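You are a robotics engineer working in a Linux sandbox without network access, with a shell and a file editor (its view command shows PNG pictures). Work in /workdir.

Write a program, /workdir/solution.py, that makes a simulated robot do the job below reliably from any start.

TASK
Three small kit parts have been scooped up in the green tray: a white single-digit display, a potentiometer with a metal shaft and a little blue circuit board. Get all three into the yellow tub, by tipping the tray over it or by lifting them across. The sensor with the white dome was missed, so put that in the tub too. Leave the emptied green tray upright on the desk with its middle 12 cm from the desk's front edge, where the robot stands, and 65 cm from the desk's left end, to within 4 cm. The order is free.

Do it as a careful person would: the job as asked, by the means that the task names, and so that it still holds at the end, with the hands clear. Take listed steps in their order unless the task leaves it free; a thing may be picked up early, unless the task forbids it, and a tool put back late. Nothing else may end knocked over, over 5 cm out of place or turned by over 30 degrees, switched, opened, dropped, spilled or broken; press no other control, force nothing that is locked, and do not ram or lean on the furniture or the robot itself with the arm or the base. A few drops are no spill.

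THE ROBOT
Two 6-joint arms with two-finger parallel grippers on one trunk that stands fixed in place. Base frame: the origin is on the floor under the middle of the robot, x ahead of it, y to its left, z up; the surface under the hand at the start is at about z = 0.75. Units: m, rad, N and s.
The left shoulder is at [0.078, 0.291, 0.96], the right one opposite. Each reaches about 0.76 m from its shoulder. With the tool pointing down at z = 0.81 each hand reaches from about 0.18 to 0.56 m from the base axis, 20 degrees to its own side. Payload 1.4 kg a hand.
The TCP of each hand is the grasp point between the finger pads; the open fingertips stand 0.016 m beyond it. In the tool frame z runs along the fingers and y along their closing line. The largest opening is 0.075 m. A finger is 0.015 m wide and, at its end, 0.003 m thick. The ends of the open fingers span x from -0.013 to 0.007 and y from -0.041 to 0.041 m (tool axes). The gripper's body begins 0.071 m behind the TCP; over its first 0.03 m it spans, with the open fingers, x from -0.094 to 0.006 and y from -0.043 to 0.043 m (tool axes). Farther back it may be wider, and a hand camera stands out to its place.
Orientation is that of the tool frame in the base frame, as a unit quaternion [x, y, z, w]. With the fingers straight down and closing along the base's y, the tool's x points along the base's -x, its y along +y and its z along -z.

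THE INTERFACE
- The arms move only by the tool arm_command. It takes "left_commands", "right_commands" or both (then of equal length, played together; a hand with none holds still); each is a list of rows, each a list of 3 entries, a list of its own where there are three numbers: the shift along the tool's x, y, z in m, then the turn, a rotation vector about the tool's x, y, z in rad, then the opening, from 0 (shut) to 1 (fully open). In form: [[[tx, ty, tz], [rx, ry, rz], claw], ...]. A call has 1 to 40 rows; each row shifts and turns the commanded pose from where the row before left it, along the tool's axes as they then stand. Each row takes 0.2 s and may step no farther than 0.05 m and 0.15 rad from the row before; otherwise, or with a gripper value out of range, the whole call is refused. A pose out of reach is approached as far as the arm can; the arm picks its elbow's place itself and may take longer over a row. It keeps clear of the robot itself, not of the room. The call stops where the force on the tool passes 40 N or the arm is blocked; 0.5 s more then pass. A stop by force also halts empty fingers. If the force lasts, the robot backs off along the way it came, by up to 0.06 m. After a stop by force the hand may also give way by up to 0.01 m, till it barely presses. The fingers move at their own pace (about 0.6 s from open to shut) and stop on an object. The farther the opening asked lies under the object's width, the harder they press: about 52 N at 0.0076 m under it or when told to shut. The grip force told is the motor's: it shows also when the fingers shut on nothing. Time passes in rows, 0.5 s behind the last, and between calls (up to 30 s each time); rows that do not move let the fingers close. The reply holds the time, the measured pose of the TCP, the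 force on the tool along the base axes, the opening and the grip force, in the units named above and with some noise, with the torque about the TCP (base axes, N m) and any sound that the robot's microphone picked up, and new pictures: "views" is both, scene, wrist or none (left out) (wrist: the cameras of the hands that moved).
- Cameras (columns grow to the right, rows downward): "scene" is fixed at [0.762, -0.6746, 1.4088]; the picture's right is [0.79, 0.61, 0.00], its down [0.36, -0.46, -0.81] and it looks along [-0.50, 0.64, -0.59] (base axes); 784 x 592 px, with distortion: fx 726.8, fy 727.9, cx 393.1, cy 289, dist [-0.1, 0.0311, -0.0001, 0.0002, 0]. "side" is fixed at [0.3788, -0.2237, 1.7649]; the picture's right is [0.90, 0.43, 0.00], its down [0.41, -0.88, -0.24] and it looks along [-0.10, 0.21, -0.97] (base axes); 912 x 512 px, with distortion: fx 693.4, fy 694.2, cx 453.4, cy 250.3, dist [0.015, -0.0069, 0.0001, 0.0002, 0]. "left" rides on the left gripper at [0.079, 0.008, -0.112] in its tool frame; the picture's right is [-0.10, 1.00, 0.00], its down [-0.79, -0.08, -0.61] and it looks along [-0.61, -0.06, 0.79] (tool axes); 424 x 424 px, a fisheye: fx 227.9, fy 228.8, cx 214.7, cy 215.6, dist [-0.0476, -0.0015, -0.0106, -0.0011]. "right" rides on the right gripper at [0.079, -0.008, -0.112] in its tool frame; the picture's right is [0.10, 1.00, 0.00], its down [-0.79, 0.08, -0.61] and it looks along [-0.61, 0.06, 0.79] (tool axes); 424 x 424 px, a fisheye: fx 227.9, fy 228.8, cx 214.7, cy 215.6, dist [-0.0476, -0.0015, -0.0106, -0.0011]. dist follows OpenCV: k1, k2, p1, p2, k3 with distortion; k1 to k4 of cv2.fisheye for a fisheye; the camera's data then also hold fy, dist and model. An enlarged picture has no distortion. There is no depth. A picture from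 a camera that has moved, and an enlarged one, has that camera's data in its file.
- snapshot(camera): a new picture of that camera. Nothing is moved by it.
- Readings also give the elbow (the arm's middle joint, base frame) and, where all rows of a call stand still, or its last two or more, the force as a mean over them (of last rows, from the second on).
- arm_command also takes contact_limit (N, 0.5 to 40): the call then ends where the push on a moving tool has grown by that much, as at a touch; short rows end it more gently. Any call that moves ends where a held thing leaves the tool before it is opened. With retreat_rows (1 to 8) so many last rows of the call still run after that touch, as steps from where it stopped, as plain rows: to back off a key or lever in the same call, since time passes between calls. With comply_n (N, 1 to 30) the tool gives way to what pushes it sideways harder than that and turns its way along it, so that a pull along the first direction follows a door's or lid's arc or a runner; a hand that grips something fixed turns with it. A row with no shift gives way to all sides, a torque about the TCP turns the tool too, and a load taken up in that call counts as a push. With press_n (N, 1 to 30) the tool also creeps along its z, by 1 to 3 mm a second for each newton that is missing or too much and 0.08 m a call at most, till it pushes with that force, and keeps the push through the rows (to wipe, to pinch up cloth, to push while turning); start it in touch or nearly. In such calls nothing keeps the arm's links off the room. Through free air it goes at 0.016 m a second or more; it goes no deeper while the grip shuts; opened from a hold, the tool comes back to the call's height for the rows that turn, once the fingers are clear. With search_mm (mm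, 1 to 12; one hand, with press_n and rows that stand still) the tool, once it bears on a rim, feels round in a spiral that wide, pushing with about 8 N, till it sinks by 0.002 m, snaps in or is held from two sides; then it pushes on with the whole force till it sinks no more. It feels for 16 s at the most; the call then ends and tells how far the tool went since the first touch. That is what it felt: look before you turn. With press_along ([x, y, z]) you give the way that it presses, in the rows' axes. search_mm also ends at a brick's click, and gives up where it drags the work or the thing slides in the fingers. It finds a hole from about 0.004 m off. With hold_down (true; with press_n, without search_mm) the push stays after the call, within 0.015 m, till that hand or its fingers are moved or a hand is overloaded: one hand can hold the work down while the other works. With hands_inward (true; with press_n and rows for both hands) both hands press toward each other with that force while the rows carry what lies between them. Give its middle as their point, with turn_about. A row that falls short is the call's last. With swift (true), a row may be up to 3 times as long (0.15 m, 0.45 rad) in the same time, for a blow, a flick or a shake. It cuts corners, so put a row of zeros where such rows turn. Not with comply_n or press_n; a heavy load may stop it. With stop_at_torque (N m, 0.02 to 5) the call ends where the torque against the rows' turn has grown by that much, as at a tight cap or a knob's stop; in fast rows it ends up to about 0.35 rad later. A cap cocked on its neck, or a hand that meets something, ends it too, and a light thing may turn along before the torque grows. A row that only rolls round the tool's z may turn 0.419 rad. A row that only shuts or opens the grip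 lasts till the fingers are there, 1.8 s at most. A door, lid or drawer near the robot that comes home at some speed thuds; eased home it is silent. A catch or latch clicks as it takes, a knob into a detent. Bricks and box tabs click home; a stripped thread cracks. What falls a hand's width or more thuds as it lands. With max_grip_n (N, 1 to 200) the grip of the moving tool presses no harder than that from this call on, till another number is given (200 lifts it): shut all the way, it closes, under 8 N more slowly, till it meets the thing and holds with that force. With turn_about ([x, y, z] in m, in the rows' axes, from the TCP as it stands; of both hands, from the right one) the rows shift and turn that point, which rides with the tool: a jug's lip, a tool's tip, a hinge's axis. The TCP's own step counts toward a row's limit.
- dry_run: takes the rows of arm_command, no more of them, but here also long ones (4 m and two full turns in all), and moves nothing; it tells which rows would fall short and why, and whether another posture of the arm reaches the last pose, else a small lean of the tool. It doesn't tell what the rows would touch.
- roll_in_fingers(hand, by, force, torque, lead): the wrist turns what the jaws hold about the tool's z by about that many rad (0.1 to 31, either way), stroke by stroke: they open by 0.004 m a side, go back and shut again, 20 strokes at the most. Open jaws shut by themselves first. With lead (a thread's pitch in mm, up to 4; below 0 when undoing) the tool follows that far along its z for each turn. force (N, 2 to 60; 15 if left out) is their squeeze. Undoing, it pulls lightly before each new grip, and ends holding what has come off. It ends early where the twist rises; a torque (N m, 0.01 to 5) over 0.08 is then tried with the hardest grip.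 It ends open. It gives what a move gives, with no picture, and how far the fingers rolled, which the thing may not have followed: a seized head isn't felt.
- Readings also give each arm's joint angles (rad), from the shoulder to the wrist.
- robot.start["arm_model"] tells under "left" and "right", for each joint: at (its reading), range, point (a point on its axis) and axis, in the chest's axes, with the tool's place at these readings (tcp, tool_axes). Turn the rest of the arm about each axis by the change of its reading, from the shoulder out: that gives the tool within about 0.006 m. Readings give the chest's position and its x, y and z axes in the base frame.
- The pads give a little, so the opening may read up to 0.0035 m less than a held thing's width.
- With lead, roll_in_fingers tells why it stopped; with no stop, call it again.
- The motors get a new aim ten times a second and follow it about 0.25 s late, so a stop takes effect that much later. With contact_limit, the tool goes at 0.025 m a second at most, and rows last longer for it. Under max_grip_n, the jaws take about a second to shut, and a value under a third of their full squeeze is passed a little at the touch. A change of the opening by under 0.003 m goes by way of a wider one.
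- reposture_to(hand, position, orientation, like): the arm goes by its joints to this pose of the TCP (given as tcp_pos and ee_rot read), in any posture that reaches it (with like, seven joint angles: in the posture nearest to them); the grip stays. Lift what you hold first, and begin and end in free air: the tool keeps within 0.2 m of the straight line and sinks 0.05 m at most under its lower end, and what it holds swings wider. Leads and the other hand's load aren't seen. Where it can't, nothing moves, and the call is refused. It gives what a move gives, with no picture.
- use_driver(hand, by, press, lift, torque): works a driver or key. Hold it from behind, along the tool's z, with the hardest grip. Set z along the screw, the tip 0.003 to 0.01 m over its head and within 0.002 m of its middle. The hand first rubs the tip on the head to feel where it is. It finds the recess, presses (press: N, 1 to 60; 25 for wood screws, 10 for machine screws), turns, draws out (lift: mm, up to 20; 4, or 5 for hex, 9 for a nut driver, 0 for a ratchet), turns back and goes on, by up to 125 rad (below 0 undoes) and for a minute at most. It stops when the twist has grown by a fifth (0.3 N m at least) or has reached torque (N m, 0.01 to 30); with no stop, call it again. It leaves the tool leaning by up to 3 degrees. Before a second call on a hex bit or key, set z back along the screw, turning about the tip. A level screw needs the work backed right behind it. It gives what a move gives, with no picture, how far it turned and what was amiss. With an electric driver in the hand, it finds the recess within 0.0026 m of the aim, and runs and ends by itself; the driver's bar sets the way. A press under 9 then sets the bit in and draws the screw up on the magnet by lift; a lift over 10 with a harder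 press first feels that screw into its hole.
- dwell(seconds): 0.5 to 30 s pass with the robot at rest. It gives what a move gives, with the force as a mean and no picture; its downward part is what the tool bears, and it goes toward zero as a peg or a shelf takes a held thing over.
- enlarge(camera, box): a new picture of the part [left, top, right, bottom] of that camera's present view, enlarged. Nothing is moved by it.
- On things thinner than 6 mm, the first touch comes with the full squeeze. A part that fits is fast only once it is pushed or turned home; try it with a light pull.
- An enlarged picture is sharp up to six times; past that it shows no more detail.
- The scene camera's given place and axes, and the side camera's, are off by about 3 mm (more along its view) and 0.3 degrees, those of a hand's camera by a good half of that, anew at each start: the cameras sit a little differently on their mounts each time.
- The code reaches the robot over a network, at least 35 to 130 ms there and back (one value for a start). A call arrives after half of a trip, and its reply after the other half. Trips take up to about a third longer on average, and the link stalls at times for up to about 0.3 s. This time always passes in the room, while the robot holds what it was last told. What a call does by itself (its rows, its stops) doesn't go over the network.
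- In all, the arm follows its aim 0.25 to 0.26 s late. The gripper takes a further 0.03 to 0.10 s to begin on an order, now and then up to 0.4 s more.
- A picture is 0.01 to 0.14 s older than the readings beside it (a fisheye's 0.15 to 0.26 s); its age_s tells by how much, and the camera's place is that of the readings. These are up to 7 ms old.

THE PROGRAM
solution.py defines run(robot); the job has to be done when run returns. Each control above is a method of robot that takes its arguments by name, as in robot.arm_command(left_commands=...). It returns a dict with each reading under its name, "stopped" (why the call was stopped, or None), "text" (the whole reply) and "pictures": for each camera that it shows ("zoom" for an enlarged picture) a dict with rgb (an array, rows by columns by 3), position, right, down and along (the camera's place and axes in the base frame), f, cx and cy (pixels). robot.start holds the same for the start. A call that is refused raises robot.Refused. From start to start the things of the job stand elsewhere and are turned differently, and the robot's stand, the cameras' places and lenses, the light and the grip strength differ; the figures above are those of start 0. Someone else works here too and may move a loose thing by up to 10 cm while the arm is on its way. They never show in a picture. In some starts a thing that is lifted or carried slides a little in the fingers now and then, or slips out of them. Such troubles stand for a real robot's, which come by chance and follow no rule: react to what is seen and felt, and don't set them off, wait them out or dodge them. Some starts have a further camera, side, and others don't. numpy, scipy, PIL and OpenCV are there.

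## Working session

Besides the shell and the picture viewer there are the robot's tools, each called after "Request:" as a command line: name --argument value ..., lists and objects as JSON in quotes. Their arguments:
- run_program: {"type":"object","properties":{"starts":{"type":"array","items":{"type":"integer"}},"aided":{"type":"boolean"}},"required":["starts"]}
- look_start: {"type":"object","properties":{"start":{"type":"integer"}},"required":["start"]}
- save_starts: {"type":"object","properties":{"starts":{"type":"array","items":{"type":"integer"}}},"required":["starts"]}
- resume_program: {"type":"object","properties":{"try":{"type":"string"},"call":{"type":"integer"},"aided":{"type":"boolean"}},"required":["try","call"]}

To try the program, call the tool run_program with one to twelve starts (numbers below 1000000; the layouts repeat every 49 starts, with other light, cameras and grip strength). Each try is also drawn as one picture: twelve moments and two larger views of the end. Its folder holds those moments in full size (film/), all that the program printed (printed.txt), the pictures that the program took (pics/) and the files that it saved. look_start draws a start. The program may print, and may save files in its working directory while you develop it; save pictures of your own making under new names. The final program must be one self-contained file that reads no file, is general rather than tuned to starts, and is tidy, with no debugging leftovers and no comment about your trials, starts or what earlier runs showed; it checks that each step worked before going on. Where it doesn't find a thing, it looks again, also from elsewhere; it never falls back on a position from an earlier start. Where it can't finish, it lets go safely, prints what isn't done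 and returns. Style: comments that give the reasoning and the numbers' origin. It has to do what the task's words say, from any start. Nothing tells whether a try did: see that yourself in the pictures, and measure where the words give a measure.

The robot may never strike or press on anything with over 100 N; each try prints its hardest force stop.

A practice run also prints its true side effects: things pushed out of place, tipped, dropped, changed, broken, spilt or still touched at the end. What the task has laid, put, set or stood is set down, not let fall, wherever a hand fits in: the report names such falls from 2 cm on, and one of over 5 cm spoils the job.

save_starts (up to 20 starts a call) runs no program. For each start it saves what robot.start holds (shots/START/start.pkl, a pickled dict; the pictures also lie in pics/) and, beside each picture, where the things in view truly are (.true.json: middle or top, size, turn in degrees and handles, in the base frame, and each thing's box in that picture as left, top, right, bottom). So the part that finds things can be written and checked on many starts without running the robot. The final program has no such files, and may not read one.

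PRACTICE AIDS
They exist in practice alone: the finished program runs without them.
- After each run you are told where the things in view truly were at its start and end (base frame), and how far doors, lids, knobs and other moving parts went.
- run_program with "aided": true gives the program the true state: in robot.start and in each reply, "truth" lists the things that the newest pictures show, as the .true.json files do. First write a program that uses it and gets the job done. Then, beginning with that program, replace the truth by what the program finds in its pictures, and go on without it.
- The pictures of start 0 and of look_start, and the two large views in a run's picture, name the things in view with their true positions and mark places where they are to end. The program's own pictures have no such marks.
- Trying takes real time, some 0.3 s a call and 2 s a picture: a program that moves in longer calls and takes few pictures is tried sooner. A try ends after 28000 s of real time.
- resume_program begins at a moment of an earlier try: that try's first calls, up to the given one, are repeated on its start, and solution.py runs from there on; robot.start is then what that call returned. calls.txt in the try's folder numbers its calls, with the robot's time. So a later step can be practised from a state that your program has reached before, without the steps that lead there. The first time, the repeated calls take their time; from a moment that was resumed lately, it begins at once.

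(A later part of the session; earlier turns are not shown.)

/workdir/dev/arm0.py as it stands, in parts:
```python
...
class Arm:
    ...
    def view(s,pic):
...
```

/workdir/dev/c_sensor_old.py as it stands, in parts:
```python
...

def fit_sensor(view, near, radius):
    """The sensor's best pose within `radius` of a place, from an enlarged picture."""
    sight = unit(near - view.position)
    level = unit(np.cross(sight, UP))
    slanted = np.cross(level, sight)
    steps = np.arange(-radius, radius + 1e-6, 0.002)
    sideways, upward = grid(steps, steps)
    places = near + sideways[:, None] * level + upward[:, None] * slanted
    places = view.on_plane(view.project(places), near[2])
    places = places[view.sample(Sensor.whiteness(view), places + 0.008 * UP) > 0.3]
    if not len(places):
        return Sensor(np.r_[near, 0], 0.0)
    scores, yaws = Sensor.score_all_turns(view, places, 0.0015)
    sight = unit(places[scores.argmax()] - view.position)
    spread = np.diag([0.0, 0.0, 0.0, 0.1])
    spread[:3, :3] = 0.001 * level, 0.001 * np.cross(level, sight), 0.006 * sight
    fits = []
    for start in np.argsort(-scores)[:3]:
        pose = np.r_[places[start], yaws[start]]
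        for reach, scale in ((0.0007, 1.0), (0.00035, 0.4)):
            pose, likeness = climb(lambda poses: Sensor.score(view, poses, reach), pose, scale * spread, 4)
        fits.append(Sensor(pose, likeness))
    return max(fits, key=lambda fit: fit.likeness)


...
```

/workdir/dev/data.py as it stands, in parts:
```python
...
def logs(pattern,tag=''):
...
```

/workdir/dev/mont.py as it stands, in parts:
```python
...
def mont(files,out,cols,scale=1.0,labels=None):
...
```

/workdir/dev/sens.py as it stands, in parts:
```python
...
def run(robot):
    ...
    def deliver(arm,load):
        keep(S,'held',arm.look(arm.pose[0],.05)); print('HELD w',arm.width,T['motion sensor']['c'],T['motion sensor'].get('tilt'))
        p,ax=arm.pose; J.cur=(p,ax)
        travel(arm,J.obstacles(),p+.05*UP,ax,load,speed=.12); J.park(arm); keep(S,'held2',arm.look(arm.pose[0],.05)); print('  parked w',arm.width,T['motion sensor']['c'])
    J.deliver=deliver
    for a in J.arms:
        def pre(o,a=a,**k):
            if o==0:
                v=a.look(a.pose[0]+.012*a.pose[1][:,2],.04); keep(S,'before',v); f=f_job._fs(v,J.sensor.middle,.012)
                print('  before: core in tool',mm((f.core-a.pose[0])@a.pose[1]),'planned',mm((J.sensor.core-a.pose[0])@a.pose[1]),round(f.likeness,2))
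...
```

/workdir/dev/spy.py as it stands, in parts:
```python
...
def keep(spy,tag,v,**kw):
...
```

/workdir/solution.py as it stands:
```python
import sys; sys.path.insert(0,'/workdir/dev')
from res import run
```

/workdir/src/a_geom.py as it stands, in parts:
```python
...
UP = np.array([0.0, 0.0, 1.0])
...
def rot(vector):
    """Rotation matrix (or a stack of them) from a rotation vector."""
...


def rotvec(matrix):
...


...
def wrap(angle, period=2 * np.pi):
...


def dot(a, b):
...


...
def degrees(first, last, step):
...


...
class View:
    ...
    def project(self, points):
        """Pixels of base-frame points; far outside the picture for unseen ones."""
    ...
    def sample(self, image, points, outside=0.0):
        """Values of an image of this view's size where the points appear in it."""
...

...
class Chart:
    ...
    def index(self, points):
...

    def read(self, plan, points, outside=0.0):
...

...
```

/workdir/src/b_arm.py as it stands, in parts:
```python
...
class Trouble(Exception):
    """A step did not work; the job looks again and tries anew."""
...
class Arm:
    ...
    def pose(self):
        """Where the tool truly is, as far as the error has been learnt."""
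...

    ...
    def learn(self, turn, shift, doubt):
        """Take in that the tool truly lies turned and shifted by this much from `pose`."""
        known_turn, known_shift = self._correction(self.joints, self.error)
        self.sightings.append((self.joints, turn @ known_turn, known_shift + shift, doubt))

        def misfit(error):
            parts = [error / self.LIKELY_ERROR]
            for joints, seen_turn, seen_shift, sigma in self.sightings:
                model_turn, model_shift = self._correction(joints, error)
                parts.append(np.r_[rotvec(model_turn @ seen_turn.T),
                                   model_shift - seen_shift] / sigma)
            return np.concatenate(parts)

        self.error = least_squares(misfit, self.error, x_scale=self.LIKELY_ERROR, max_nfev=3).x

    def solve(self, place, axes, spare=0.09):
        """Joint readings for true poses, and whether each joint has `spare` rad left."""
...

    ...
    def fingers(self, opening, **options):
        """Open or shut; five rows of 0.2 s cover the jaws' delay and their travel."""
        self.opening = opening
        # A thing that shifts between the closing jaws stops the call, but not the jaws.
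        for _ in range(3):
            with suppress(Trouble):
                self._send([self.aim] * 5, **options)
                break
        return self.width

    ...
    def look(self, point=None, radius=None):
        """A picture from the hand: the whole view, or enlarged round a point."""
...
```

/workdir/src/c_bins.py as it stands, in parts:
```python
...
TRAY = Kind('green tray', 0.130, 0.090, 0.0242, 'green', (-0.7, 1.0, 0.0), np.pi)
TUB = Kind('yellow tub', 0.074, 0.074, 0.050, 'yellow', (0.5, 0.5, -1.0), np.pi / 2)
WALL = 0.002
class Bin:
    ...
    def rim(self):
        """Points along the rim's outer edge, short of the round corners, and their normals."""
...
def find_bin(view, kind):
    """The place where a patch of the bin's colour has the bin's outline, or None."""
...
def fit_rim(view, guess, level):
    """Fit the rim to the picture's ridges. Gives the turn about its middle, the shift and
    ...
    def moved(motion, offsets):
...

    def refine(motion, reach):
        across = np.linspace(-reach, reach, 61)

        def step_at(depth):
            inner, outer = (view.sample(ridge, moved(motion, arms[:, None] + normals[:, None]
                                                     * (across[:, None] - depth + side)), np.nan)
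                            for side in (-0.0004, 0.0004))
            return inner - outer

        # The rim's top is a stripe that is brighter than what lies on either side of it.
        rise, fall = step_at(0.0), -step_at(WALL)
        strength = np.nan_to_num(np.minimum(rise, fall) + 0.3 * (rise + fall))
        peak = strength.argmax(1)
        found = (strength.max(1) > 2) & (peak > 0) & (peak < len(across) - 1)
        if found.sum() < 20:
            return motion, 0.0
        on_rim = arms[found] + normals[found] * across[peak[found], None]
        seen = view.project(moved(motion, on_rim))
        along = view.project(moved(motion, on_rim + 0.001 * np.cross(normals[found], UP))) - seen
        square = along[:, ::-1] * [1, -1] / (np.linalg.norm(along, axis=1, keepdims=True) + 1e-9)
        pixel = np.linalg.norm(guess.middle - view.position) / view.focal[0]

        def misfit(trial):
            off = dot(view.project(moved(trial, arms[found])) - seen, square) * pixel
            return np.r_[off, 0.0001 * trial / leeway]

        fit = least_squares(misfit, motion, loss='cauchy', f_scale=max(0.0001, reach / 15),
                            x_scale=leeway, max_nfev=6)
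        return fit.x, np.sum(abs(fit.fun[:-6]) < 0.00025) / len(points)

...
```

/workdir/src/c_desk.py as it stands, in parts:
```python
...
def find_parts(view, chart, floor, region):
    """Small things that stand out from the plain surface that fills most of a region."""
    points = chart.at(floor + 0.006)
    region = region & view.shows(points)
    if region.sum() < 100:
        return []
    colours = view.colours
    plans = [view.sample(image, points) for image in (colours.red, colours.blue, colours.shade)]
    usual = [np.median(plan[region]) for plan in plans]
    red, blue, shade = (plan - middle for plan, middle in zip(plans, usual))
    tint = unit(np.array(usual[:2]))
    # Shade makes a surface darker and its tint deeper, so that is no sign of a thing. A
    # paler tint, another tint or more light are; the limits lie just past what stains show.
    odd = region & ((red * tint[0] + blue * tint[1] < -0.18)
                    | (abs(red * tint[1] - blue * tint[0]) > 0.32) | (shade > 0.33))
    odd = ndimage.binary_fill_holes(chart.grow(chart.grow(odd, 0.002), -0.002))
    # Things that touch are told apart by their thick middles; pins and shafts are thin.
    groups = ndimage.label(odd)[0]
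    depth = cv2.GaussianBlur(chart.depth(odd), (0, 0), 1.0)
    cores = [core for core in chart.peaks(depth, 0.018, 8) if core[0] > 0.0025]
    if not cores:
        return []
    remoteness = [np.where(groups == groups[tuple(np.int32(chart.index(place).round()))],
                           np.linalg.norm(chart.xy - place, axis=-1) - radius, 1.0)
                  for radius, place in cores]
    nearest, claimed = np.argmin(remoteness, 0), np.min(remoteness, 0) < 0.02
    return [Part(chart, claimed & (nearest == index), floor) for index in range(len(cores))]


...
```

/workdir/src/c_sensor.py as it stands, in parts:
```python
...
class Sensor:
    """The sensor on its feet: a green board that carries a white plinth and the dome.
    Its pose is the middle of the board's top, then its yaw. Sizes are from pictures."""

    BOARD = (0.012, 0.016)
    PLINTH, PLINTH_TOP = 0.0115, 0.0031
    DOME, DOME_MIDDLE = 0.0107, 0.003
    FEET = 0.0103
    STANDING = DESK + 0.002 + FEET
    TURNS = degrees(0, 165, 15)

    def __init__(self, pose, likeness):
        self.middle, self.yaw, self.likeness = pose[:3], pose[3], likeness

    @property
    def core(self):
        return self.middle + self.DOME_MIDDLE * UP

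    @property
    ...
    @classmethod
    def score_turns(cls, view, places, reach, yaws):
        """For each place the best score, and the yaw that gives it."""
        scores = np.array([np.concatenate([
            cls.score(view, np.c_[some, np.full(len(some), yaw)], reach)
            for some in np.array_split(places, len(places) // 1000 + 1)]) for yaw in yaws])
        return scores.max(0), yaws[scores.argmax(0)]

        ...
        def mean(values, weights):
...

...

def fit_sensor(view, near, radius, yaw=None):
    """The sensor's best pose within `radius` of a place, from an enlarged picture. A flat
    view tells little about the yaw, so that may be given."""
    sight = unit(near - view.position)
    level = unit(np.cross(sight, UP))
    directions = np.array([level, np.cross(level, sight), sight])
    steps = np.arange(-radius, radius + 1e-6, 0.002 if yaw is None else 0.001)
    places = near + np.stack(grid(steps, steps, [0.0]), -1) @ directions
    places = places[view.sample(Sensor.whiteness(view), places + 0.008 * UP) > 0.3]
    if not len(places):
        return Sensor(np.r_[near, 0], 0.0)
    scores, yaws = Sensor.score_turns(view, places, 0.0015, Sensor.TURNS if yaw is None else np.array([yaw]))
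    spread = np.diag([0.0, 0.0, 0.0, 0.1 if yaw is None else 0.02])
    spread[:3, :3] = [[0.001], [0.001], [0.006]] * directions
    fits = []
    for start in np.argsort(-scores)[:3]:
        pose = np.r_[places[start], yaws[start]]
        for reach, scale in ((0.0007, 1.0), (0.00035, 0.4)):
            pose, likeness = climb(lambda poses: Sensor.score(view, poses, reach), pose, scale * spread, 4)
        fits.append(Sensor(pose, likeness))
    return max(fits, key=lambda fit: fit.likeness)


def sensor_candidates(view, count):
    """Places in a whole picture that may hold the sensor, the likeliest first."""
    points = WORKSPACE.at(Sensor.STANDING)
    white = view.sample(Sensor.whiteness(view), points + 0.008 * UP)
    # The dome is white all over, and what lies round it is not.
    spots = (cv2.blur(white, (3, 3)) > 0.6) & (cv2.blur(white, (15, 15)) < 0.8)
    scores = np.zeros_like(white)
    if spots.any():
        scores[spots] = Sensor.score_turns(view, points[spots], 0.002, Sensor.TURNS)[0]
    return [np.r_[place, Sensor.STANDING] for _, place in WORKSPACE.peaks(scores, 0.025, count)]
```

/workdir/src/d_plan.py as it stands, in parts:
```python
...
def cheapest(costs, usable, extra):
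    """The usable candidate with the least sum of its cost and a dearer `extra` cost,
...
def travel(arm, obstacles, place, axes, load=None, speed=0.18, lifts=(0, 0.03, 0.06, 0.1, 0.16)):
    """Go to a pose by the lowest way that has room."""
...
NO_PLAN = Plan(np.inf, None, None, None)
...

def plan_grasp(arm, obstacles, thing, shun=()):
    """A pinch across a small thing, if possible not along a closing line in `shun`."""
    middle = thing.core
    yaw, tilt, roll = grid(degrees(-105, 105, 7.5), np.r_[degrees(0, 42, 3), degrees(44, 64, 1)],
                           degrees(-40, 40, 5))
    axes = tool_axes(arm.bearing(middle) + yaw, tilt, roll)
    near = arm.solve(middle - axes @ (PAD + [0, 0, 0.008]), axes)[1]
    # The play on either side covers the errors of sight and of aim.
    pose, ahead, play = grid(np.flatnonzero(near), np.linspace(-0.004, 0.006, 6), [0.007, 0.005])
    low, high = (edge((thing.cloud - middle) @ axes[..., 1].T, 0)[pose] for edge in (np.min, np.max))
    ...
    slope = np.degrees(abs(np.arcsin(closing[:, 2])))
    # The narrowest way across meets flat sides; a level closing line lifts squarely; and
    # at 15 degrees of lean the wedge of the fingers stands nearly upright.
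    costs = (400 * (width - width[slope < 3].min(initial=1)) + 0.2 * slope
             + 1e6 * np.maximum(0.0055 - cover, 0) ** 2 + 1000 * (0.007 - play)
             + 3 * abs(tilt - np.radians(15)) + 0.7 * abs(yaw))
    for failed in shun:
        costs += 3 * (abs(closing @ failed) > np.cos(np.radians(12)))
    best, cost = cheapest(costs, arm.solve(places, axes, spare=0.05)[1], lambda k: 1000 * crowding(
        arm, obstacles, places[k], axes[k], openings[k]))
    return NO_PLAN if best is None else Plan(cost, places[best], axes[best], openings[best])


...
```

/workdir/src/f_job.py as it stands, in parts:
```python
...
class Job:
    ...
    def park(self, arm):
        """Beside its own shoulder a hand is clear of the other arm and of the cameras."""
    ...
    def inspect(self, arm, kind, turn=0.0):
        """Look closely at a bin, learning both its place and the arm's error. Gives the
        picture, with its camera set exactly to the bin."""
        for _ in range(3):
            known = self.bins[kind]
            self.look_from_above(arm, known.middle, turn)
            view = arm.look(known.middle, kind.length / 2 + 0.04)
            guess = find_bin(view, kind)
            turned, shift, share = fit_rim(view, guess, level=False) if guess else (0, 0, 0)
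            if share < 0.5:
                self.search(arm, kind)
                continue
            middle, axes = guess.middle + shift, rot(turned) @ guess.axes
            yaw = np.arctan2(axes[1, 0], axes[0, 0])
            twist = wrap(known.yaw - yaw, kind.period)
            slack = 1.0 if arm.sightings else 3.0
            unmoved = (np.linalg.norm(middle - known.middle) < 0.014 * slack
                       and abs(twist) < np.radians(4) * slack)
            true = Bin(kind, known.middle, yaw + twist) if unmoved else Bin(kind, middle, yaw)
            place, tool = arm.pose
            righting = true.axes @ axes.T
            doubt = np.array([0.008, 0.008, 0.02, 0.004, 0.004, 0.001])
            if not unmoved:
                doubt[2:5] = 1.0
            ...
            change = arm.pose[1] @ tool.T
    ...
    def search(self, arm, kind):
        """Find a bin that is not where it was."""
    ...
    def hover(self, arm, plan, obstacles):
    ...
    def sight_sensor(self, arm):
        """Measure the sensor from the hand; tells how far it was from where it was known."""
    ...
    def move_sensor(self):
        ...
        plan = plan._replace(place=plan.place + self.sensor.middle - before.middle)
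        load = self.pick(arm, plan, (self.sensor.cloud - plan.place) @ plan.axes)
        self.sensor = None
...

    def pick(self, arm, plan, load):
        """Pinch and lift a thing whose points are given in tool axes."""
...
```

```bash
cd /workdir/dev; grep -h survey ../runs/014_start{7,23}/notes.txt | head -8| cut -c1-100; cat > t34.py <<'E'
from t13 import *
import warnings; warnings.simplefilter('ignore')
for p in sys.argv[1:]:
  prev=None
  for e in logs(p):
    if e['tag'].startswith('inspect'):
        v=prev['v']; k=TRAY if 'tray' in e['tag'] else TUB; t=e['T']['parts tray' if k is TRAY else 'spent cell tub']
        g=find_bin(v,k); tu,sh,share=fit_rim(v,g,False); mid=g.middle+sh; ax=rot(tu)@g.axes; yaw=np.arctan2(ax[1,0],ax[0,0]); tw=wrap(np.radians(t['yaw'])-yaw,k.period)
        true=Bin(k,t['c'],yaw+tw); R=true.axes@ax.T; pl,tool=prev['pose']
        print(p,e['n'],k.name,'share %.2f'%share,'bin off',((mid-true.middle)*1000).round(1),'turn',np.degrees(rotvec(R)).round(1),'in tool',np.degrees(rotvec(R)@tool).round(1),'tcp shift',((true.middle+R@(pl-mid)-pl)*1000).round(1),'tilt',np.degrees(np.arccos(-tool[2,2])).round())
    prev=e
E
python t34.py 014_start7 014_start23 014_start8
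```

```text
  7.1 #6 survey [0.7 2.6] 0.1 [1.1 1.8] -0.4
  7.1 #10 survey [0.7 2.7] 0.1 [1.1 1.7] -0.4
 56.0 #37 survey [0.7 2.5] 0.1 [1.2 1.6] -0.4
 88.0 #53 survey [0.7 2.6] 0.1 [1.3 1.5] -0.4
  6.6 #6 survey [2.6 0.6] 0.1 [4.1 0.8] 0.7
  6.6 #10 survey [2.6 0.6] 0.1 [4.3 0.9] 0.7
 79.6 #57 survey [2.6 0.7] 0.2 [4.3 1. ] 0.8
 79.6 #61 survey [2.6 0.7] 0.1 [4.2 0.9] 0.7
014_start7 16 yellow tub share 0.79 bin off [ 3.2 13.7 -4.2] turn [-4. -4. -3.] in tool [ 5.5 -1.   3. ] tcp shift [-8.8 -8.7  5. ] tilt 0.0
014_start7 21 green tray share 0.66 bin off [ 6.4 15.8 18.9] turn [-0.7  6.7  2.1] in tool [-4.7  5.3  0.3] tcp shift [  4.4 -15.  -18.1] tilt 31.0
014_start23 18 yellow tub share 0.70 bin off [-7.7  8.2 -2.8] turn [-0.2  8.3  2.7] in tool [-6.1  5.8 -2.4] tcp shift [19.9 -5.8 -3.3] tilt 3.0
014_start23 23 green tray share 0.90 bin off [ -9.5  -3.5 -11.8] turn [-0.4 -5.  -2.9] in tool [ 4.9 -3.  -0.4] tcp shift [-0.7  4.7 11.1] tilt 39.0
014_start8 16 yellow tub share 0.91 bin off [-7.8  4.5  4.6] turn [-1.5 -2.5  2.2] in tool [ 2.3 -0.5 -2.7] tcp shift [ 3.3 -1.7 -4.3] tilt 12.0
014_start8 21 green tray share 0.96 bin off [-3.1 -0.6  3. ] turn [-0.9  1.3  1.2] in tool [-1.1  1.5 -0.7] tcp shift [ 6.4  1.8 -1.8] tilt 39.0
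```

```bash
cd /workdir/dev; cat > t35.py <<'E'
from t13 import *
import warnings; warnings.simplefilter('ignore')
ims=[];lab=[]
for p in sys.argv[1:]:
  prev=None
  for e in logs(p):
    if e['tag'].startswith('inspect'):
        v=e['v']; k=TRAY if 'tray' in e['tag'] else TUB; b=Bin(k,*e['bin']); im=(255*(v.rgb[...,::-1]/255)**.7).astype(np.uint8).copy(); r=b.rim()[0]
        for P,c in((r,(0,0,255)),(r-UP*k.height,(255,0,0))):
            for q in v.project(P): cv2.circle(im,tuple(q.round().astype(int).tolist()),2,c,-1)
        ims.append(cv2.resize(im,(500,500*im.shape[0]//im.shape[1]),interpolation=cv2.INTER_AREA)); lab.append(p[4:]+' %d'%e['n'])
mont(ims[:6],'/tmp/a.png',3,1,lab)
E
python t35.py 014_start7 014_start23 014_start8
```

```text
(no output)
```

View /tmp/a.png

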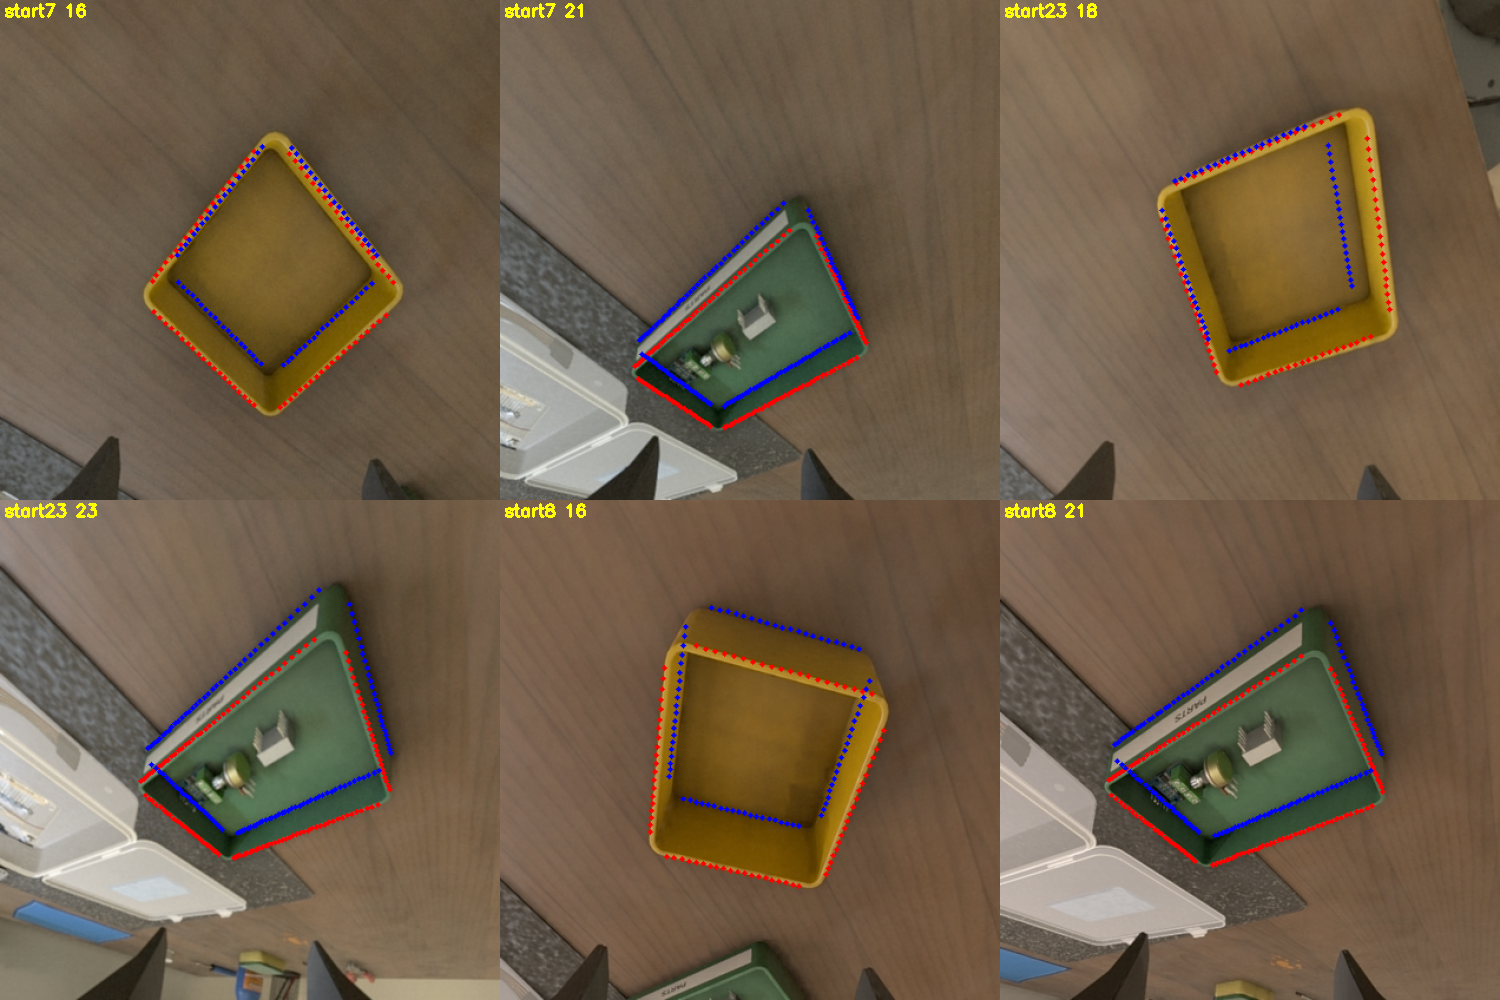

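```bash
cd /workdir; cp src/c_bins.py dev/c_bins_old.py; python - <<'E'
s=open('src/c_bins.py').read()
s=s.replace('''        rise, fall = step_at(0.0), -step_at(WALL)
        strength = np.nan_to_num(np.minimum(rise, fall) + 0.3 * (rise + fall))
''','''        # Where the outer wall is turned away, its edge against the desk is plainer still.
        rise, fall = step_at(0.0), -step_at(WALL)
        skyline = dot(view.position - moved(motion, arms), normals) < 0.003
        strength = np.nan_to_num(np.minimum(rise, fall) + 0.3 * (rise + fall)
                                 + skyline[:, None] * np.maximum(rise, 0))
''')
open('src/c_bins.py','w').write(s)
s=open('src/c_sensor.py').read()
s=s.replace('''def fit_sensor(view, near, radius, yaw=None):
    """The sensor's best pose within `radius` of a place, from an enlarged picture. A flat
    view tells little about the yaw, so that may be given."""''','''def fit_sensor(view, near, radius):
    """The sensor's best pose within `radius` of a place, from an enlarged picture."""''')
s=s.replace("0.002 if yaw is None else 0.001","0.002").replace(", Sensor.TURNS if yaw is None else np.array([yaw]))",")").replace("0.1 if yaw is None else 0.02","0.1").replace(", 0.002, Sensor.TURNS)",", 0.002)").replace("    TURNS = degrees(0, 165, 15)\n","")
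s=s.replace('''reach, yaws):
        """For each place the best score, and the yaw that gives it."""
''','''reach):
        """For each place the best score, and the yaw that gives it."""
        yaws = degrees(0, 165, 15)
''')
open('src/c_sensor.py','w').write(s)
E
cd dev; cat > t36.py <<'E'
from t13 import *
import c_bins_old as O
import warnings; warnings.simplefilter('ignore')
for p in sys.argv[1:]:
  prev=None
  for e in logs(p):
    if e['tag'].startswith('inspect'):
        v=prev['v']; k=TRAY if 'tray' in e['tag'] else TUB
        g=find_bin(v,k); tu,sh,share=fit_rim(v,g,False); o=O.fit_rim(v,g,False)
        # foot check
        pts,n=g.rim(); R=rot(tu); mid=g.middle+sh; P=mid+(pts-g.middle-UP*k.height)@R.T; N=n@R.T; f=dot(v.position-P,N)>.02
        rid=ndimage.gaussian_filter(v.rgb@np.float32(k.ridge),.7); ac=np.linspace(-.005,.005,101); out=[]
        for nn in np.unique(n[f].round(3),axis=0):
            m=f&(abs(n-nn).max(1)<.01); pr=v.sample(rid,P[m][:,None]+N[m][:,None]*ac[:,None]).mean(0); out.append('%.1f'%(ac[4:-4][(pr[:-8]-pr[8:]).argmax()]*1000))
        print(e['run'][:3],e['run'][9:],e['n'],k.name[:1],'%.2f %.2f'%(o[2],share),np.degrees(tu-o[0]).round(1),'foot',out)
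    prev=e
E
python t36.py '014*' '013*' '011*' 
```

```text
014 1 16 y 0.75 0.96 [1.1 0.4 0.2] foot []
014 1 21 g 0.98 0.99 [0.1 0.  0. ] foot ['-0.2', '-2.6']
014 11 16 y 0.97 0.99 [ 0.1 -0.1 -0. ] foot ['-0.7']
014 11 21 g 0.95 0.94 [ 0.2 -0.   0. ] foot ['-4.6', '-0.9']
014 23 18 y 0.70 0.97 [0.9 9.4 0.3] foot []
014 23 23 g 0.90 0.91 [0.2 0.1 0. ] foot ['-0.2', '-2.8']
014 7 16 y 0.79 0.93 [-2.9 -6.6 -0.4] foot []
014 7 21 g 0.66 0.70 [ 1.3 -0.1  0. ] foot ['-1.8']
014 8 16 y 0.91 1.00 [ 0.4 -0.4  0. ] foot ['-0.5']
014 8 21 g 0.96 0.98 [ 0.1 -0.1 -0. ] foot ['-0.1', '-0.9']
013 0 11 y 0.88 0.85 [ 0.2 -0.2  0.1] foot ['3.0']
013 0 16 g 0.93 0.95 [-0.5  0.3  0. ] foot []
013 0 24 g 0.80 0.97 [-0.7  0.4  0. ] foot []
013 0 40 g 0.76 0.91 [-0.3  0.9 -0.2] foot []
013 0 63 g 0.90 0.96 [-0.5 -0.1 -0. ] foot []
013 0 90 g 0.92 0.90 [-0.6  0.  -0.1] foot []
013 0 116 g 0.79 0.93 [-0.7  0.5 -0.2] foot []
013 0 127 y 0.99 1.00 [ 0.3 -0.   0.1] foot []
013 0 132 g 0.86 0.90 [-0.1 -0.2 -0. ] foot []
013 0 165 y 0.82 0.96 [ 3.8 -0.3  0.7] foot ['-0.7']
013 8 11 y 0.70 1.00 [5.2 4.5 0. ] foot []
013 8 16 g 0.80 0.95 [-0.3  0.3 -0. ] foot []
013 8 24 g 0.95 0.92 [0.  0.1 0. ] foot []
013 8 39 g 0.94 0.95 [-0.3  0.   0. ] foot []
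013 8 62 g 0.95 0.97 [-0.1  0.1 -0. ] foot []
013 8 80 g 0.95 0.96 [-0.  -0.1  0. ] foot []
013 8 98 g 0.95 0.94 [-0.  -0.1  0. ] foot []
013 8 109 y 0.89 1.00 [ 0.2 -0.2  0.1] foot ['-0.6']
013 8 114 g 0.96 0.95 [-0.1  0.1 -0. ] foot ['-0.8']
013 8 217 y 1.00 0.99 [-0.1  0.1 -0. ] foot []
```

```bash
cd /workdir; python - <<'E'
s=open('src/d_plan.py').read()
s=s.replace('''def plan_grasp(arm, obstacles, thing, shun=()):
    """A pinch across a small thing, if possible not along a closing line in `shun`."""''','''def plan_grasp(arm, obstacles, thing, shun=(), like=None):
    """A pinch across a small thing: if possible not along a closing line in `shun`, and
    with the tool's axes much `like` the given ones."""''')
s=s.replace('''    best, cost = cheapest(costs, arm.solve(places, axes, spare=0.05)''','''    if like is not None:
        costs += 15 * np.linalg.norm(axes - like, axis=(1, 2))
    best, cost = cheapest(costs, arm.solve(places, axes, spare=0.05)''')
open('src/d_plan.py','w').write(s)
s=open('src/f_job.py').read()
a=s.index("        for _ in range(3):\n            before = self.sensor"); b=s.index("        load = self.pick(arm, plan, (self.sensor.cloud")
s=s[:a]+'''        plan = NO_PLAN
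        for _ in range(5):
            last, obstacles = plan, self.obstacles(self.sensor)
            plan = plan_grasp(arm, obstacles, self.sensor, self.shun, last.axes)
            if plan.place is None:
                raise Trouble('the sensor is out of reach')
            # The arm's error changes with its posture, so the last look is from right above.
            if (last.place is not None and np.linalg.norm(plan.place - last.place) < 0.012
                    and np.linalg.norm(plan.axes - last.axes) < 0.16):
                break
            self.hover(arm, plan, obstacles)
            self.sight_sensor(arm)
'''+s[b:]
s=s.replace("if share < 0.5:\n                self.search(arm, kind)","if share < 0.55:\n                self.search(arm, kind)")
s=s.replace("doubt = np.array([0.008, 0.008, 0.02, 0.004, 0.004, 0.001])","doubt = np.array([0.008, 0.008, 0.02, 0.004, 0.004, 0.001]) * (1 if share > 0.8 else 3)")
open('src/f_job.py','w').write(s)
s=open('src/b_arm.py').read()
s=s.replace("x_scale=self.LIKELY_ERROR, max_nfev=3).x","x_scale=self.LIKELY_ERROR, max_nfev=4).x")
open('src/b_arm.py','w').write(s)
s=open('dev/sens.py').read()
s=s.replace("""        p,ax=arm.pose; J.cur=(p,ax)
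        travel(arm,J.obstacles(),p+.05*UP,ax,load,speed=.12); J.park(arm); keep(S,'held2',arm.look(arm.pose[0],.05)); print('  parked w',arm.width,T['motion sensor']['c'])
""","""        real(arm,load)
    real=J.deliver
""")
s=s.replace("keep(S,'before',v); f=f_job._fs(v,J.sensor.middle,.012)","keep(S,'before',v); f=f_job._fs(v,J.sensor.middle,.006)")
open('dev/sens.py','w').write(s)
E
echo "import sys; sys.path.insert(0,'/workdir/dev')
from sens import run" > solution.py
```

```text
(no output)
```

Request:
run_program --starts '[8,11,23,7]' --aided true

```text
start 8: the program ran to its end; ended at 93 s after 60 calls; force stops 0; side effects: spent tub was pushed out of place; picture: runs/016_start8/film.png
truly, at the start (base frame, m): motion sensor middle [0.719, -0.007, 0.764], turned -34.0 degrees; spent cell tub top [0.374, 0.068, 0.752], turned 136.0 degrees; motor driver board middle [0.537, 0.2, 0.76], turned -90.0 degrees; single-digit display middle [0.475, 0.197, 0.759], turned -90.0 degrees; potentiometer middle [0.506, 0.205, 0.762], turned -90.0 degrees; parts tray middle [0.493, 0.21, 0.763], turned 0.0 degrees; desk middle [0.75, -0.1, 0.375], turned -90.0 degrees; spent cell tub middle [0.374, 0.068, 0.775], turned 136.0 degrees; potentiometer shaft middle [0.518, 0.2, 0.762], turned to 0.0 degrees (shut 0.0, open 300.0); fan rig switch middle [0.599, -0.57, 0.779], slid to 0.0 (shut 0.0, open 0.008); fresh alkaline cell middle [0.657, -0.39, 0.761], turned -90.0 degrees; sleeved remote control middle [0.62, -0.244, 0.756], turned -168.0 degrees; jumper wire middle [0.634, 0.071, 0.755], turned 0.0 degrees; jumper wire middle [0.638, 0.074, 0.755], turned 0.0 degrees; fresh alkaline cell middle [0.674, -0.39, 0.761], turned -90.0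 degrees; fan rig shaft middle [0.638, -0.624, 0.821], turned to 0.0 degrees (shut 0.0, open 360.0)
truly, at the end (base frame, m): motion sensor middle [0.319, 0.08, 0.764], turned -33.0 degrees; spent cell tub top [0.323, 0.075, 0.752], turned 147.0 degrees; motor driver board middle [0.537, 0.2, 0.76], turned -90.0 degrees; single-digit display middle [0.475, 0.197, 0.759], turned -90.0 degrees; potentiometer middle [0.506, 0.205, 0.762], turned -90.0 degrees; parts tray middle [0.493, 0.21, 0.763], turned 0.0 degrees; desk middle [0.75, -0.1, 0.375], turned -90.0 degrees; spent cell tub middle [0.323, 0.075, 0.775], turned 147.0 degrees; potentiometer shaft middle [0.518, 0.2, 0.762], turned to 0.0 degrees (shut 0.0, open 300.0); jumper wire middle [0.633, 0.072, 0.755], turned -1.0 degrees; jumper wire middle [0.638, 0.076, 0.755], turned -1.0 degrees; sealed controller board pack middle [0.636, -0.01, 0.76], turned 0.0 degrees; sealed character display pack middle [0.579, -0.115, 0.761], turned 0.0 degrees; rainbow ribbon cable middle [0.666, 0.083, 0.765], turned 0.0 degrees; clear kit box middle [0.671, 0.103, 0.77], turned -8.0 degrees; ultrasonic sensor middle [0.646, -0.059, 0.759], turned -103.0 degrees
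truly, parts that move: potentiometer shaft turns from 0 (shut) to 300 (open) degrees: 0 at the start, 0 to 0 on the way, 0 at the end; fan rig switch slides from 0 (shut) to 8 (open) mm: 0 at the start, 0 to 0 on the way, 0 at the end; fan rig shaft turns from 0 (shut) to 360 (open) degrees: 0 at the start, 0 to 0 on the way, 0 at the end; speed knob turns from 0 (shut) to 270 (open) degrees: 0 at the start, 0 to 0 on the way, 0 at the end; kit box lid turns from 0 (shut) to 186 (open) degrees: 186 at the start, 186 to 186 on the way, 186 at the end; contact spring slides from 0 (shut) to 8 (open) mm: -0 at the start, -0 to -0 on the way, -0 at the end
  approach right True  21.7 y  15 t 55 r -20 o 37.5 err [-1.2  0.4 -3. ]
  before: core in tool [-6.3 -1.1 11.6] planned [-1.2 -3.  10.3] 0.21
HELD w 0.0228 [ 0.722 -0.005  0.794] 1
  approach right True   0.2 y   7 t 15 r  -0 o 31.8 err [0.4 0.2 4.1]

start 11: the program ran to its end; ended at 79 s after 54 calls; force stops 0; side effects: none; picture: runs/016_start11/film.png
truly, at the start (base frame, m): motion sensor middle [0.719, -0.007, 0.764], turned -34.0 degrees; spent cell tub top [0.439, 0.088, 0.752], turned -102.0 degrees; motor driver board middle [0.537, 0.2, 0.76], turned -90.0 degrees; single-digit display middle [0.475, 0.197, 0.759], turned -90.0 degrees; potentiometer middle [0.506, 0.205, 0.762], turned -90.0 degrees; parts tray middle [0.493, 0.21, 0.763], turned 0.0 degrees; desk middle [0.75, -0.1, 0.375], turned -90.0 degrees; spent cell tub middle [0.439, 0.088, 0.775], turned -102.0 degrees; remote right key middle [0.615, -0.27, 0.759], slid to -0.0 (shut 0.0, open 0.0); remote three key middle [0.611, -0.252, 0.759], slid to -0.0 (shut 0.0, open 0.0); remote six key middle [0.609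, -0.242, 0.759], slid to -0.0 (shut 0.0, open 0.0); remote nine key middle [0.606, -0.232, 0.759], slid to -0.0 (shut 0.0, open 0.0); remote up key middle [0.629, -0.278, 0.759], slid to -0.0 (shut 0.0, open 0.0); remote hash key middle [0.604, -0.223, 0.759], slid to -0.0 (shut 0.0, open 0.0); remote ok key middle [0.626, -0.268, 0.759], slid to -0.0 (shut 0.0, open 0.0); remote down key middle [0.624, -0.259, 0.759], slid to -0.0 (shut 0.0, open 0.0)
truly, at the end (base frame, m): motion sensor middle [0.444, 0.097, 0.764], turned -10.0 degrees; spent cell tub top [0.434, 0.089, 0.752], turned -100.0 degrees; motor driver board middle [0.537, 0.2, 0.76], turned -90.0 degrees; single-digit display middle [0.475, 0.197, 0.759], turned -90.0 degrees; potentiometer middle [0.506, 0.205, 0.762], turned -90.0 degrees; parts tray middle [0.493, 0.21, 0.763], turned 0.0 degrees; desk middle [0.75, -0.1, 0.375], turned -90.0 degrees; spent cell tub middle [0.434, 0.089, 0.775], turned -100.0 degrees; potentiometer shaft middle [0.518, 0.2, 0.762], turned to 0.0 degrees (shut 0.0, open 300.0); jumper wire middle [0.633, 0.073, 0.755], turned -1.0 degrees; jumper wire middle [0.638, 0.076, 0.755], turned -1.0 degrees; sealed controller board pack middle [0.635, -0.01, 0.76], turned 0.0 degrees; rainbow ribbon cable middle [0.666, 0.084, 0.765], turned 0.0 degrees; clear kit box middle [0.671, 0.103, 0.77], turned -8.0 degrees; sealed character display pack middle [0.579, -0.115, 0.761], turned 0.0 degrees; ultrasonic sensor middle [0.646, -0.059, 0.759], turned -103.0 degrees
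truly, parts that move: remote right key slides from 0 (shut) to 0 (open) mm: -0 at the start, -0 to -0 on the way, -0 at the end; remote three key slides from 0 (shut) to 0 (open) mm: -0 at the start, -0 to -0 on the way, -0 at the end; remote six key slides from 0 (shut) to 0 (open) mm: -0 at the start, -0 to -0 on the way, -0 at the end; remote nine key slides from 0 (shut) to 0 (open) mm: -0 at the start, -0 to -0 on the way, -0 at the end; remote up key slides from 0 (shut) to 0 (open) mm: -0 at the start, -0 to -0 on the way, -0 at the end; remote hash key slides from 0 (shut) to 0 (open) mm: -0 at the start, -0 to -0 on the way, -0 at the end; remote ok key slides from 0 (shut) to 0 (open) mm: -0 at the start, -0 to -0 on the way, -0 at the end; remote down key slides from 0 (shut) to 0 (open) mm: -0 at the start, -0 to -0 on the way, -0 at the end
  approach right True  22.2 y  15 t 55 r -25 o 34.5 err [-0.2  0.5  1. ]
  before: core in tool [ 1.5 -1.9 18. ] planned [ 4.2 -1.  11.1] 0.23
HELD w 0.023 [ 0.719 -0.007  0.778] 7
  approach right True   1.3 y  37 t 20 r   0 o 32.0 err [-0.1  1.3  3.1]

start 23: the program ran to its end; ended at 87 s after 61 calls; force stops 0; side effects: none; picture: runs/016_start23/film.png
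truly, at the start (base frame, m): motion sensor middle [0.719, -0.007, 0.764], turned -34.0 degrees; spent cell tub top [0.344, 0.012, 0.752], turned -16.0 degrees; motor driver board middle [0.537, 0.2, 0.76], turned -90.0 degrees; single-digit display middle [0.475, 0.197, 0.759], turned -90.0 degrees; potentiometer middle [0.506, 0.205, 0.762], turned -90.0 degrees; parts tray middle [0.493, 0.21, 0.763], turned 0.0 degrees; desk middle [0.75, -0.1, 0.375], turned -90.0 degrees; potentiometer shaft middle [0.518, 0.2, 0.762], turned to 0.0 degrees (shut 0.0, open 300.0); spent cell tub middle [0.344, 0.012, 0.775], turned -16.0 degrees; fan rig switch middle [0.599, -0.57, 0.779], slid to 0.0 (shut 0.0, open 0.008); remote right key middle [0.615, -0.27, 0.759], slid to -0.0 (shut 0.0, open 0.0); remote six key middle [0.609, -0.242, 0.759], slid to -0.0 (shut 0.0, open 0.0); jumper wire middle [0.634, 0.071, 0.755], turned 0.0 degrees; remote nine key middle [0.606, -0.232, 0.759], slid to -0.0 (shut 0.0, open 0.0); jumper wire middle [0.638, 0.074, 0.755], turned 0.0 degrees; remote ok key middle [0.626, -0.268, 0.759], slid to -0.0 (shut 0.0, open 0.0)
truly, at the end (base frame, m): motion sensor middle [0.33, 0.02, 0.764], turned -4.0 degrees; spent cell tub top [0.333, 0.013, 0.752], turned -10.0 degrees; motor driver board middle [0.537, 0.2, 0.76], turned -90.0 degrees; single-digit display middle [0.475, 0.197, 0.759], turned -90.0 degrees; potentiometer middle [0.506, 0.205, 0.762], turned -90.0 degrees; parts tray middle [0.493, 0.21, 0.763], turned 0.0 degrees; desk middle [0.75, -0.1, 0.375], turned -90.0 degrees; spent cell tub middle [0.333, 0.013, 0.775], turned -10.0 degrees; potentiometer shaft middle [0.518, 0.2, 0.762], turned to 0.0 degrees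 (shut 0.0, open 300.0); sealed character display pack middle [0.579, -0.115, 0.761], turned 0.0 degrees; sealed controller board pack middle [0.636, -0.01, 0.76], turned 0.0 degrees; jumper wire middle [0.63, 0.072, 0.755], turned -1.0 degrees; jumper wire middle [0.634, 0.075, 0.755], turned -1.0 degrees; ultrasonic sensor middle [0.646, -0.059, 0.759], turned -104.0 degrees; rainbow ribbon cable middle [0.663, 0.082, 0.766], turned -1.0 degrees; sealed diode pack middle [0.653, -0.099, 0.758], turned 0.0 degrees
truly, parts that move: potentiometer shaft turns from 0 (shut) to 300 (open) degrees: 0 at the start, 0 to 0 on the way, 0 at the end; fan rig switch slides from 0 (shut) to 8 (open) mm: 0 at the start, 0 to 0 on the way, 0 at the end; remote right key slides from 0 (shut) to 0 (open) mm: -0 at the start, -0 to -0 on the way, -0 at the end; remote six key slides from 0 (shut) to 0 (open) mm: -0 at the start, -0 to -0 on the way, -0 at the end; remote nine key slides from 0 (shut) to 0 (open) mm: -0 at the start, -0 to -0 on the way, -0 at the end; remote ok key slides from 0 (shut) to 0 (open) mm: -0 at the start, -0 to -0 on the way, -0 at the end; remote hash key slides from 0 (shut) to 0 (open) mm: -0 at the start, -0 to -0 on the way, -0 at the end; remote down key slides from 0 (shut) to 0 (open) mm: -0 at the start, -0 to -0 on the way, -0 at the end
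  approach right True  22.2 y  15 t 55 r -20 o 38.8 err [-1.8 -0.8 -3.9]
  before: core in tool [-8.2  2.3  7.8] planned [-0.5 -1.8 11.2] 0.24
HELD w 0.023 [ 0.719 -0.005  0.786] 10
  approach right True   0.7 y  38 t 15 r  -0 o 32.0 err [-0.3 -0.1  0.8]

start 7: the program ran to its end; ended at 80 s after 46 calls; force stops 2, the hardest at 40 N; side effects: none; picture: runs/016_start7/film.png
truly, at the start (base frame, m): motion sensor middle [0.719, -0.107, 0.764], turned -34.0 degrees; spent cell tub top [0.389, -0.068, 0.752], turned 174.0 degrees; motor driver board middle [0.537, 0.1, 0.76], turned -90.0 degrees; single-digit display middle [0.475, 0.097, 0.759], turned -90.0 degrees; potentiometer middle [0.506, 0.105, 0.762], turned -90.0 degrees; parts tray middle [0.492, 0.11, 0.763], turned 0.0 degrees; desk middle [0.75, -0.2, 0.375], turned -90.0 degrees; spent cell tub middle [0.389, -0.068, 0.775], turned 174.0 degrees; potentiometer shaft middle [0.518, 0.1, 0.762], turned to 0.0 degrees (shut 0.0, open 300.0); remote three key middle [0.611, -0.352, 0.759], slid to -0.0 (shut 0.0, open 0.0); remote six key middle [0.609, -0.342, 0.759], slid to -0.0 (shut 0.0, open 0.0); remote right key middle [0.615, -0.37, 0.759], slid to -0.0 (shut 0.0, open 0.0); remote nine key middle [0.606, -0.332, 0.759], slid to -0.0 (shut 0.0, open 0.0); remote hash key middle [0.604, -0.322, 0.759], slid to -0.0 (shut 0.0, open 0.0); remote down key middle [0.624, -0.359, 0.759], slid to -0.0 (shut 0.0, open 0.0); remote two key middle [0.621, -0.349, 0.759], slid to -0.0 (shut 0.0, open 0.0)
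truly, at the end (base frame, m): motion sensor middle [0.719, -0.107, 0.764], turned -34.0 degrees; spent cell tub top [0.389, -0.068, 0.752], turned 174.0 degrees; motor driver board middle [0.537, 0.1, 0.76], turned -90.0 degrees; single-digit display middle [0.475, 0.097, 0.759], turned -90.0 degrees; potentiometer middle [0.506, 0.105, 0.762], turned -90.0 degrees; parts tray middle [0.492, 0.11, 0.763], turned 0.0 degrees; desk middle [0.75, -0.2, 0.375], turned -90.0 degrees; sealed controller board pack middle [0.636, -0.109, 0.76], turned 0.0 degrees; ultrasonic sensor middle [0.646, -0.159, 0.759], turned -105.0 degrees; sealed diode pack middle [0.653, -0.199, 0.758], turned 0.0 degrees; sealed character display pack middle [0.579, -0.214, 0.761], turned 0.0 degrees; rainbow ribbon cable middle [0.667, -0.017, 0.766], turned 0.0 degrees; jumper wire middle [0.634, -0.029, 0.755], turned 0.0 degrees; jumper wire middle [0.638, -0.026, 0.755], turned 0.0 degrees; propeller middle [0.688, -0.207, 0.757], turned 0.0 degrees; black battery lead middle [0.737, -0.18, 0.755]
truly, parts that move: potentiometer shaft turns from 0 (shut) to 300 (open) degrees: 0 at the start, 0 to 0 on the way, 0 at the end; remote three key slides from 0 (shut) to 0 (open) mm: -0 at the start, -0 to -0 on the way, -0 at the end; remote six key slides from 0 (shut) to 0 (open) mm: -0 at the start, -0 to -0 on the way, -0 at the end; remote right key slides from 0 (shut) to 0 (open) mm: -0 at the start, -0 to -0 on the way, -0 at the end; remote nine key slides from 0 (shut) to 0 (open) mm: -0 at the start, -0 to -0 on the way, -0 at the end; remote hash key slides from 0 (shut) to 0 (open) mm: -0 at the start, -0 to -0 on the way, -0 at the end; remote down key slides from 0 (shut)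 to 0 (open) mm: -0 at the start, -0 to -0 on the way, -0 at the end; remote two key slides from 0 (shut) to 0 (open) mm: -0 at the start, -0 to -0 on the way, -0 at the end
TROUBLE the sensor is not where it was
TROUBLE the sensor is not where it was
CRASH
```

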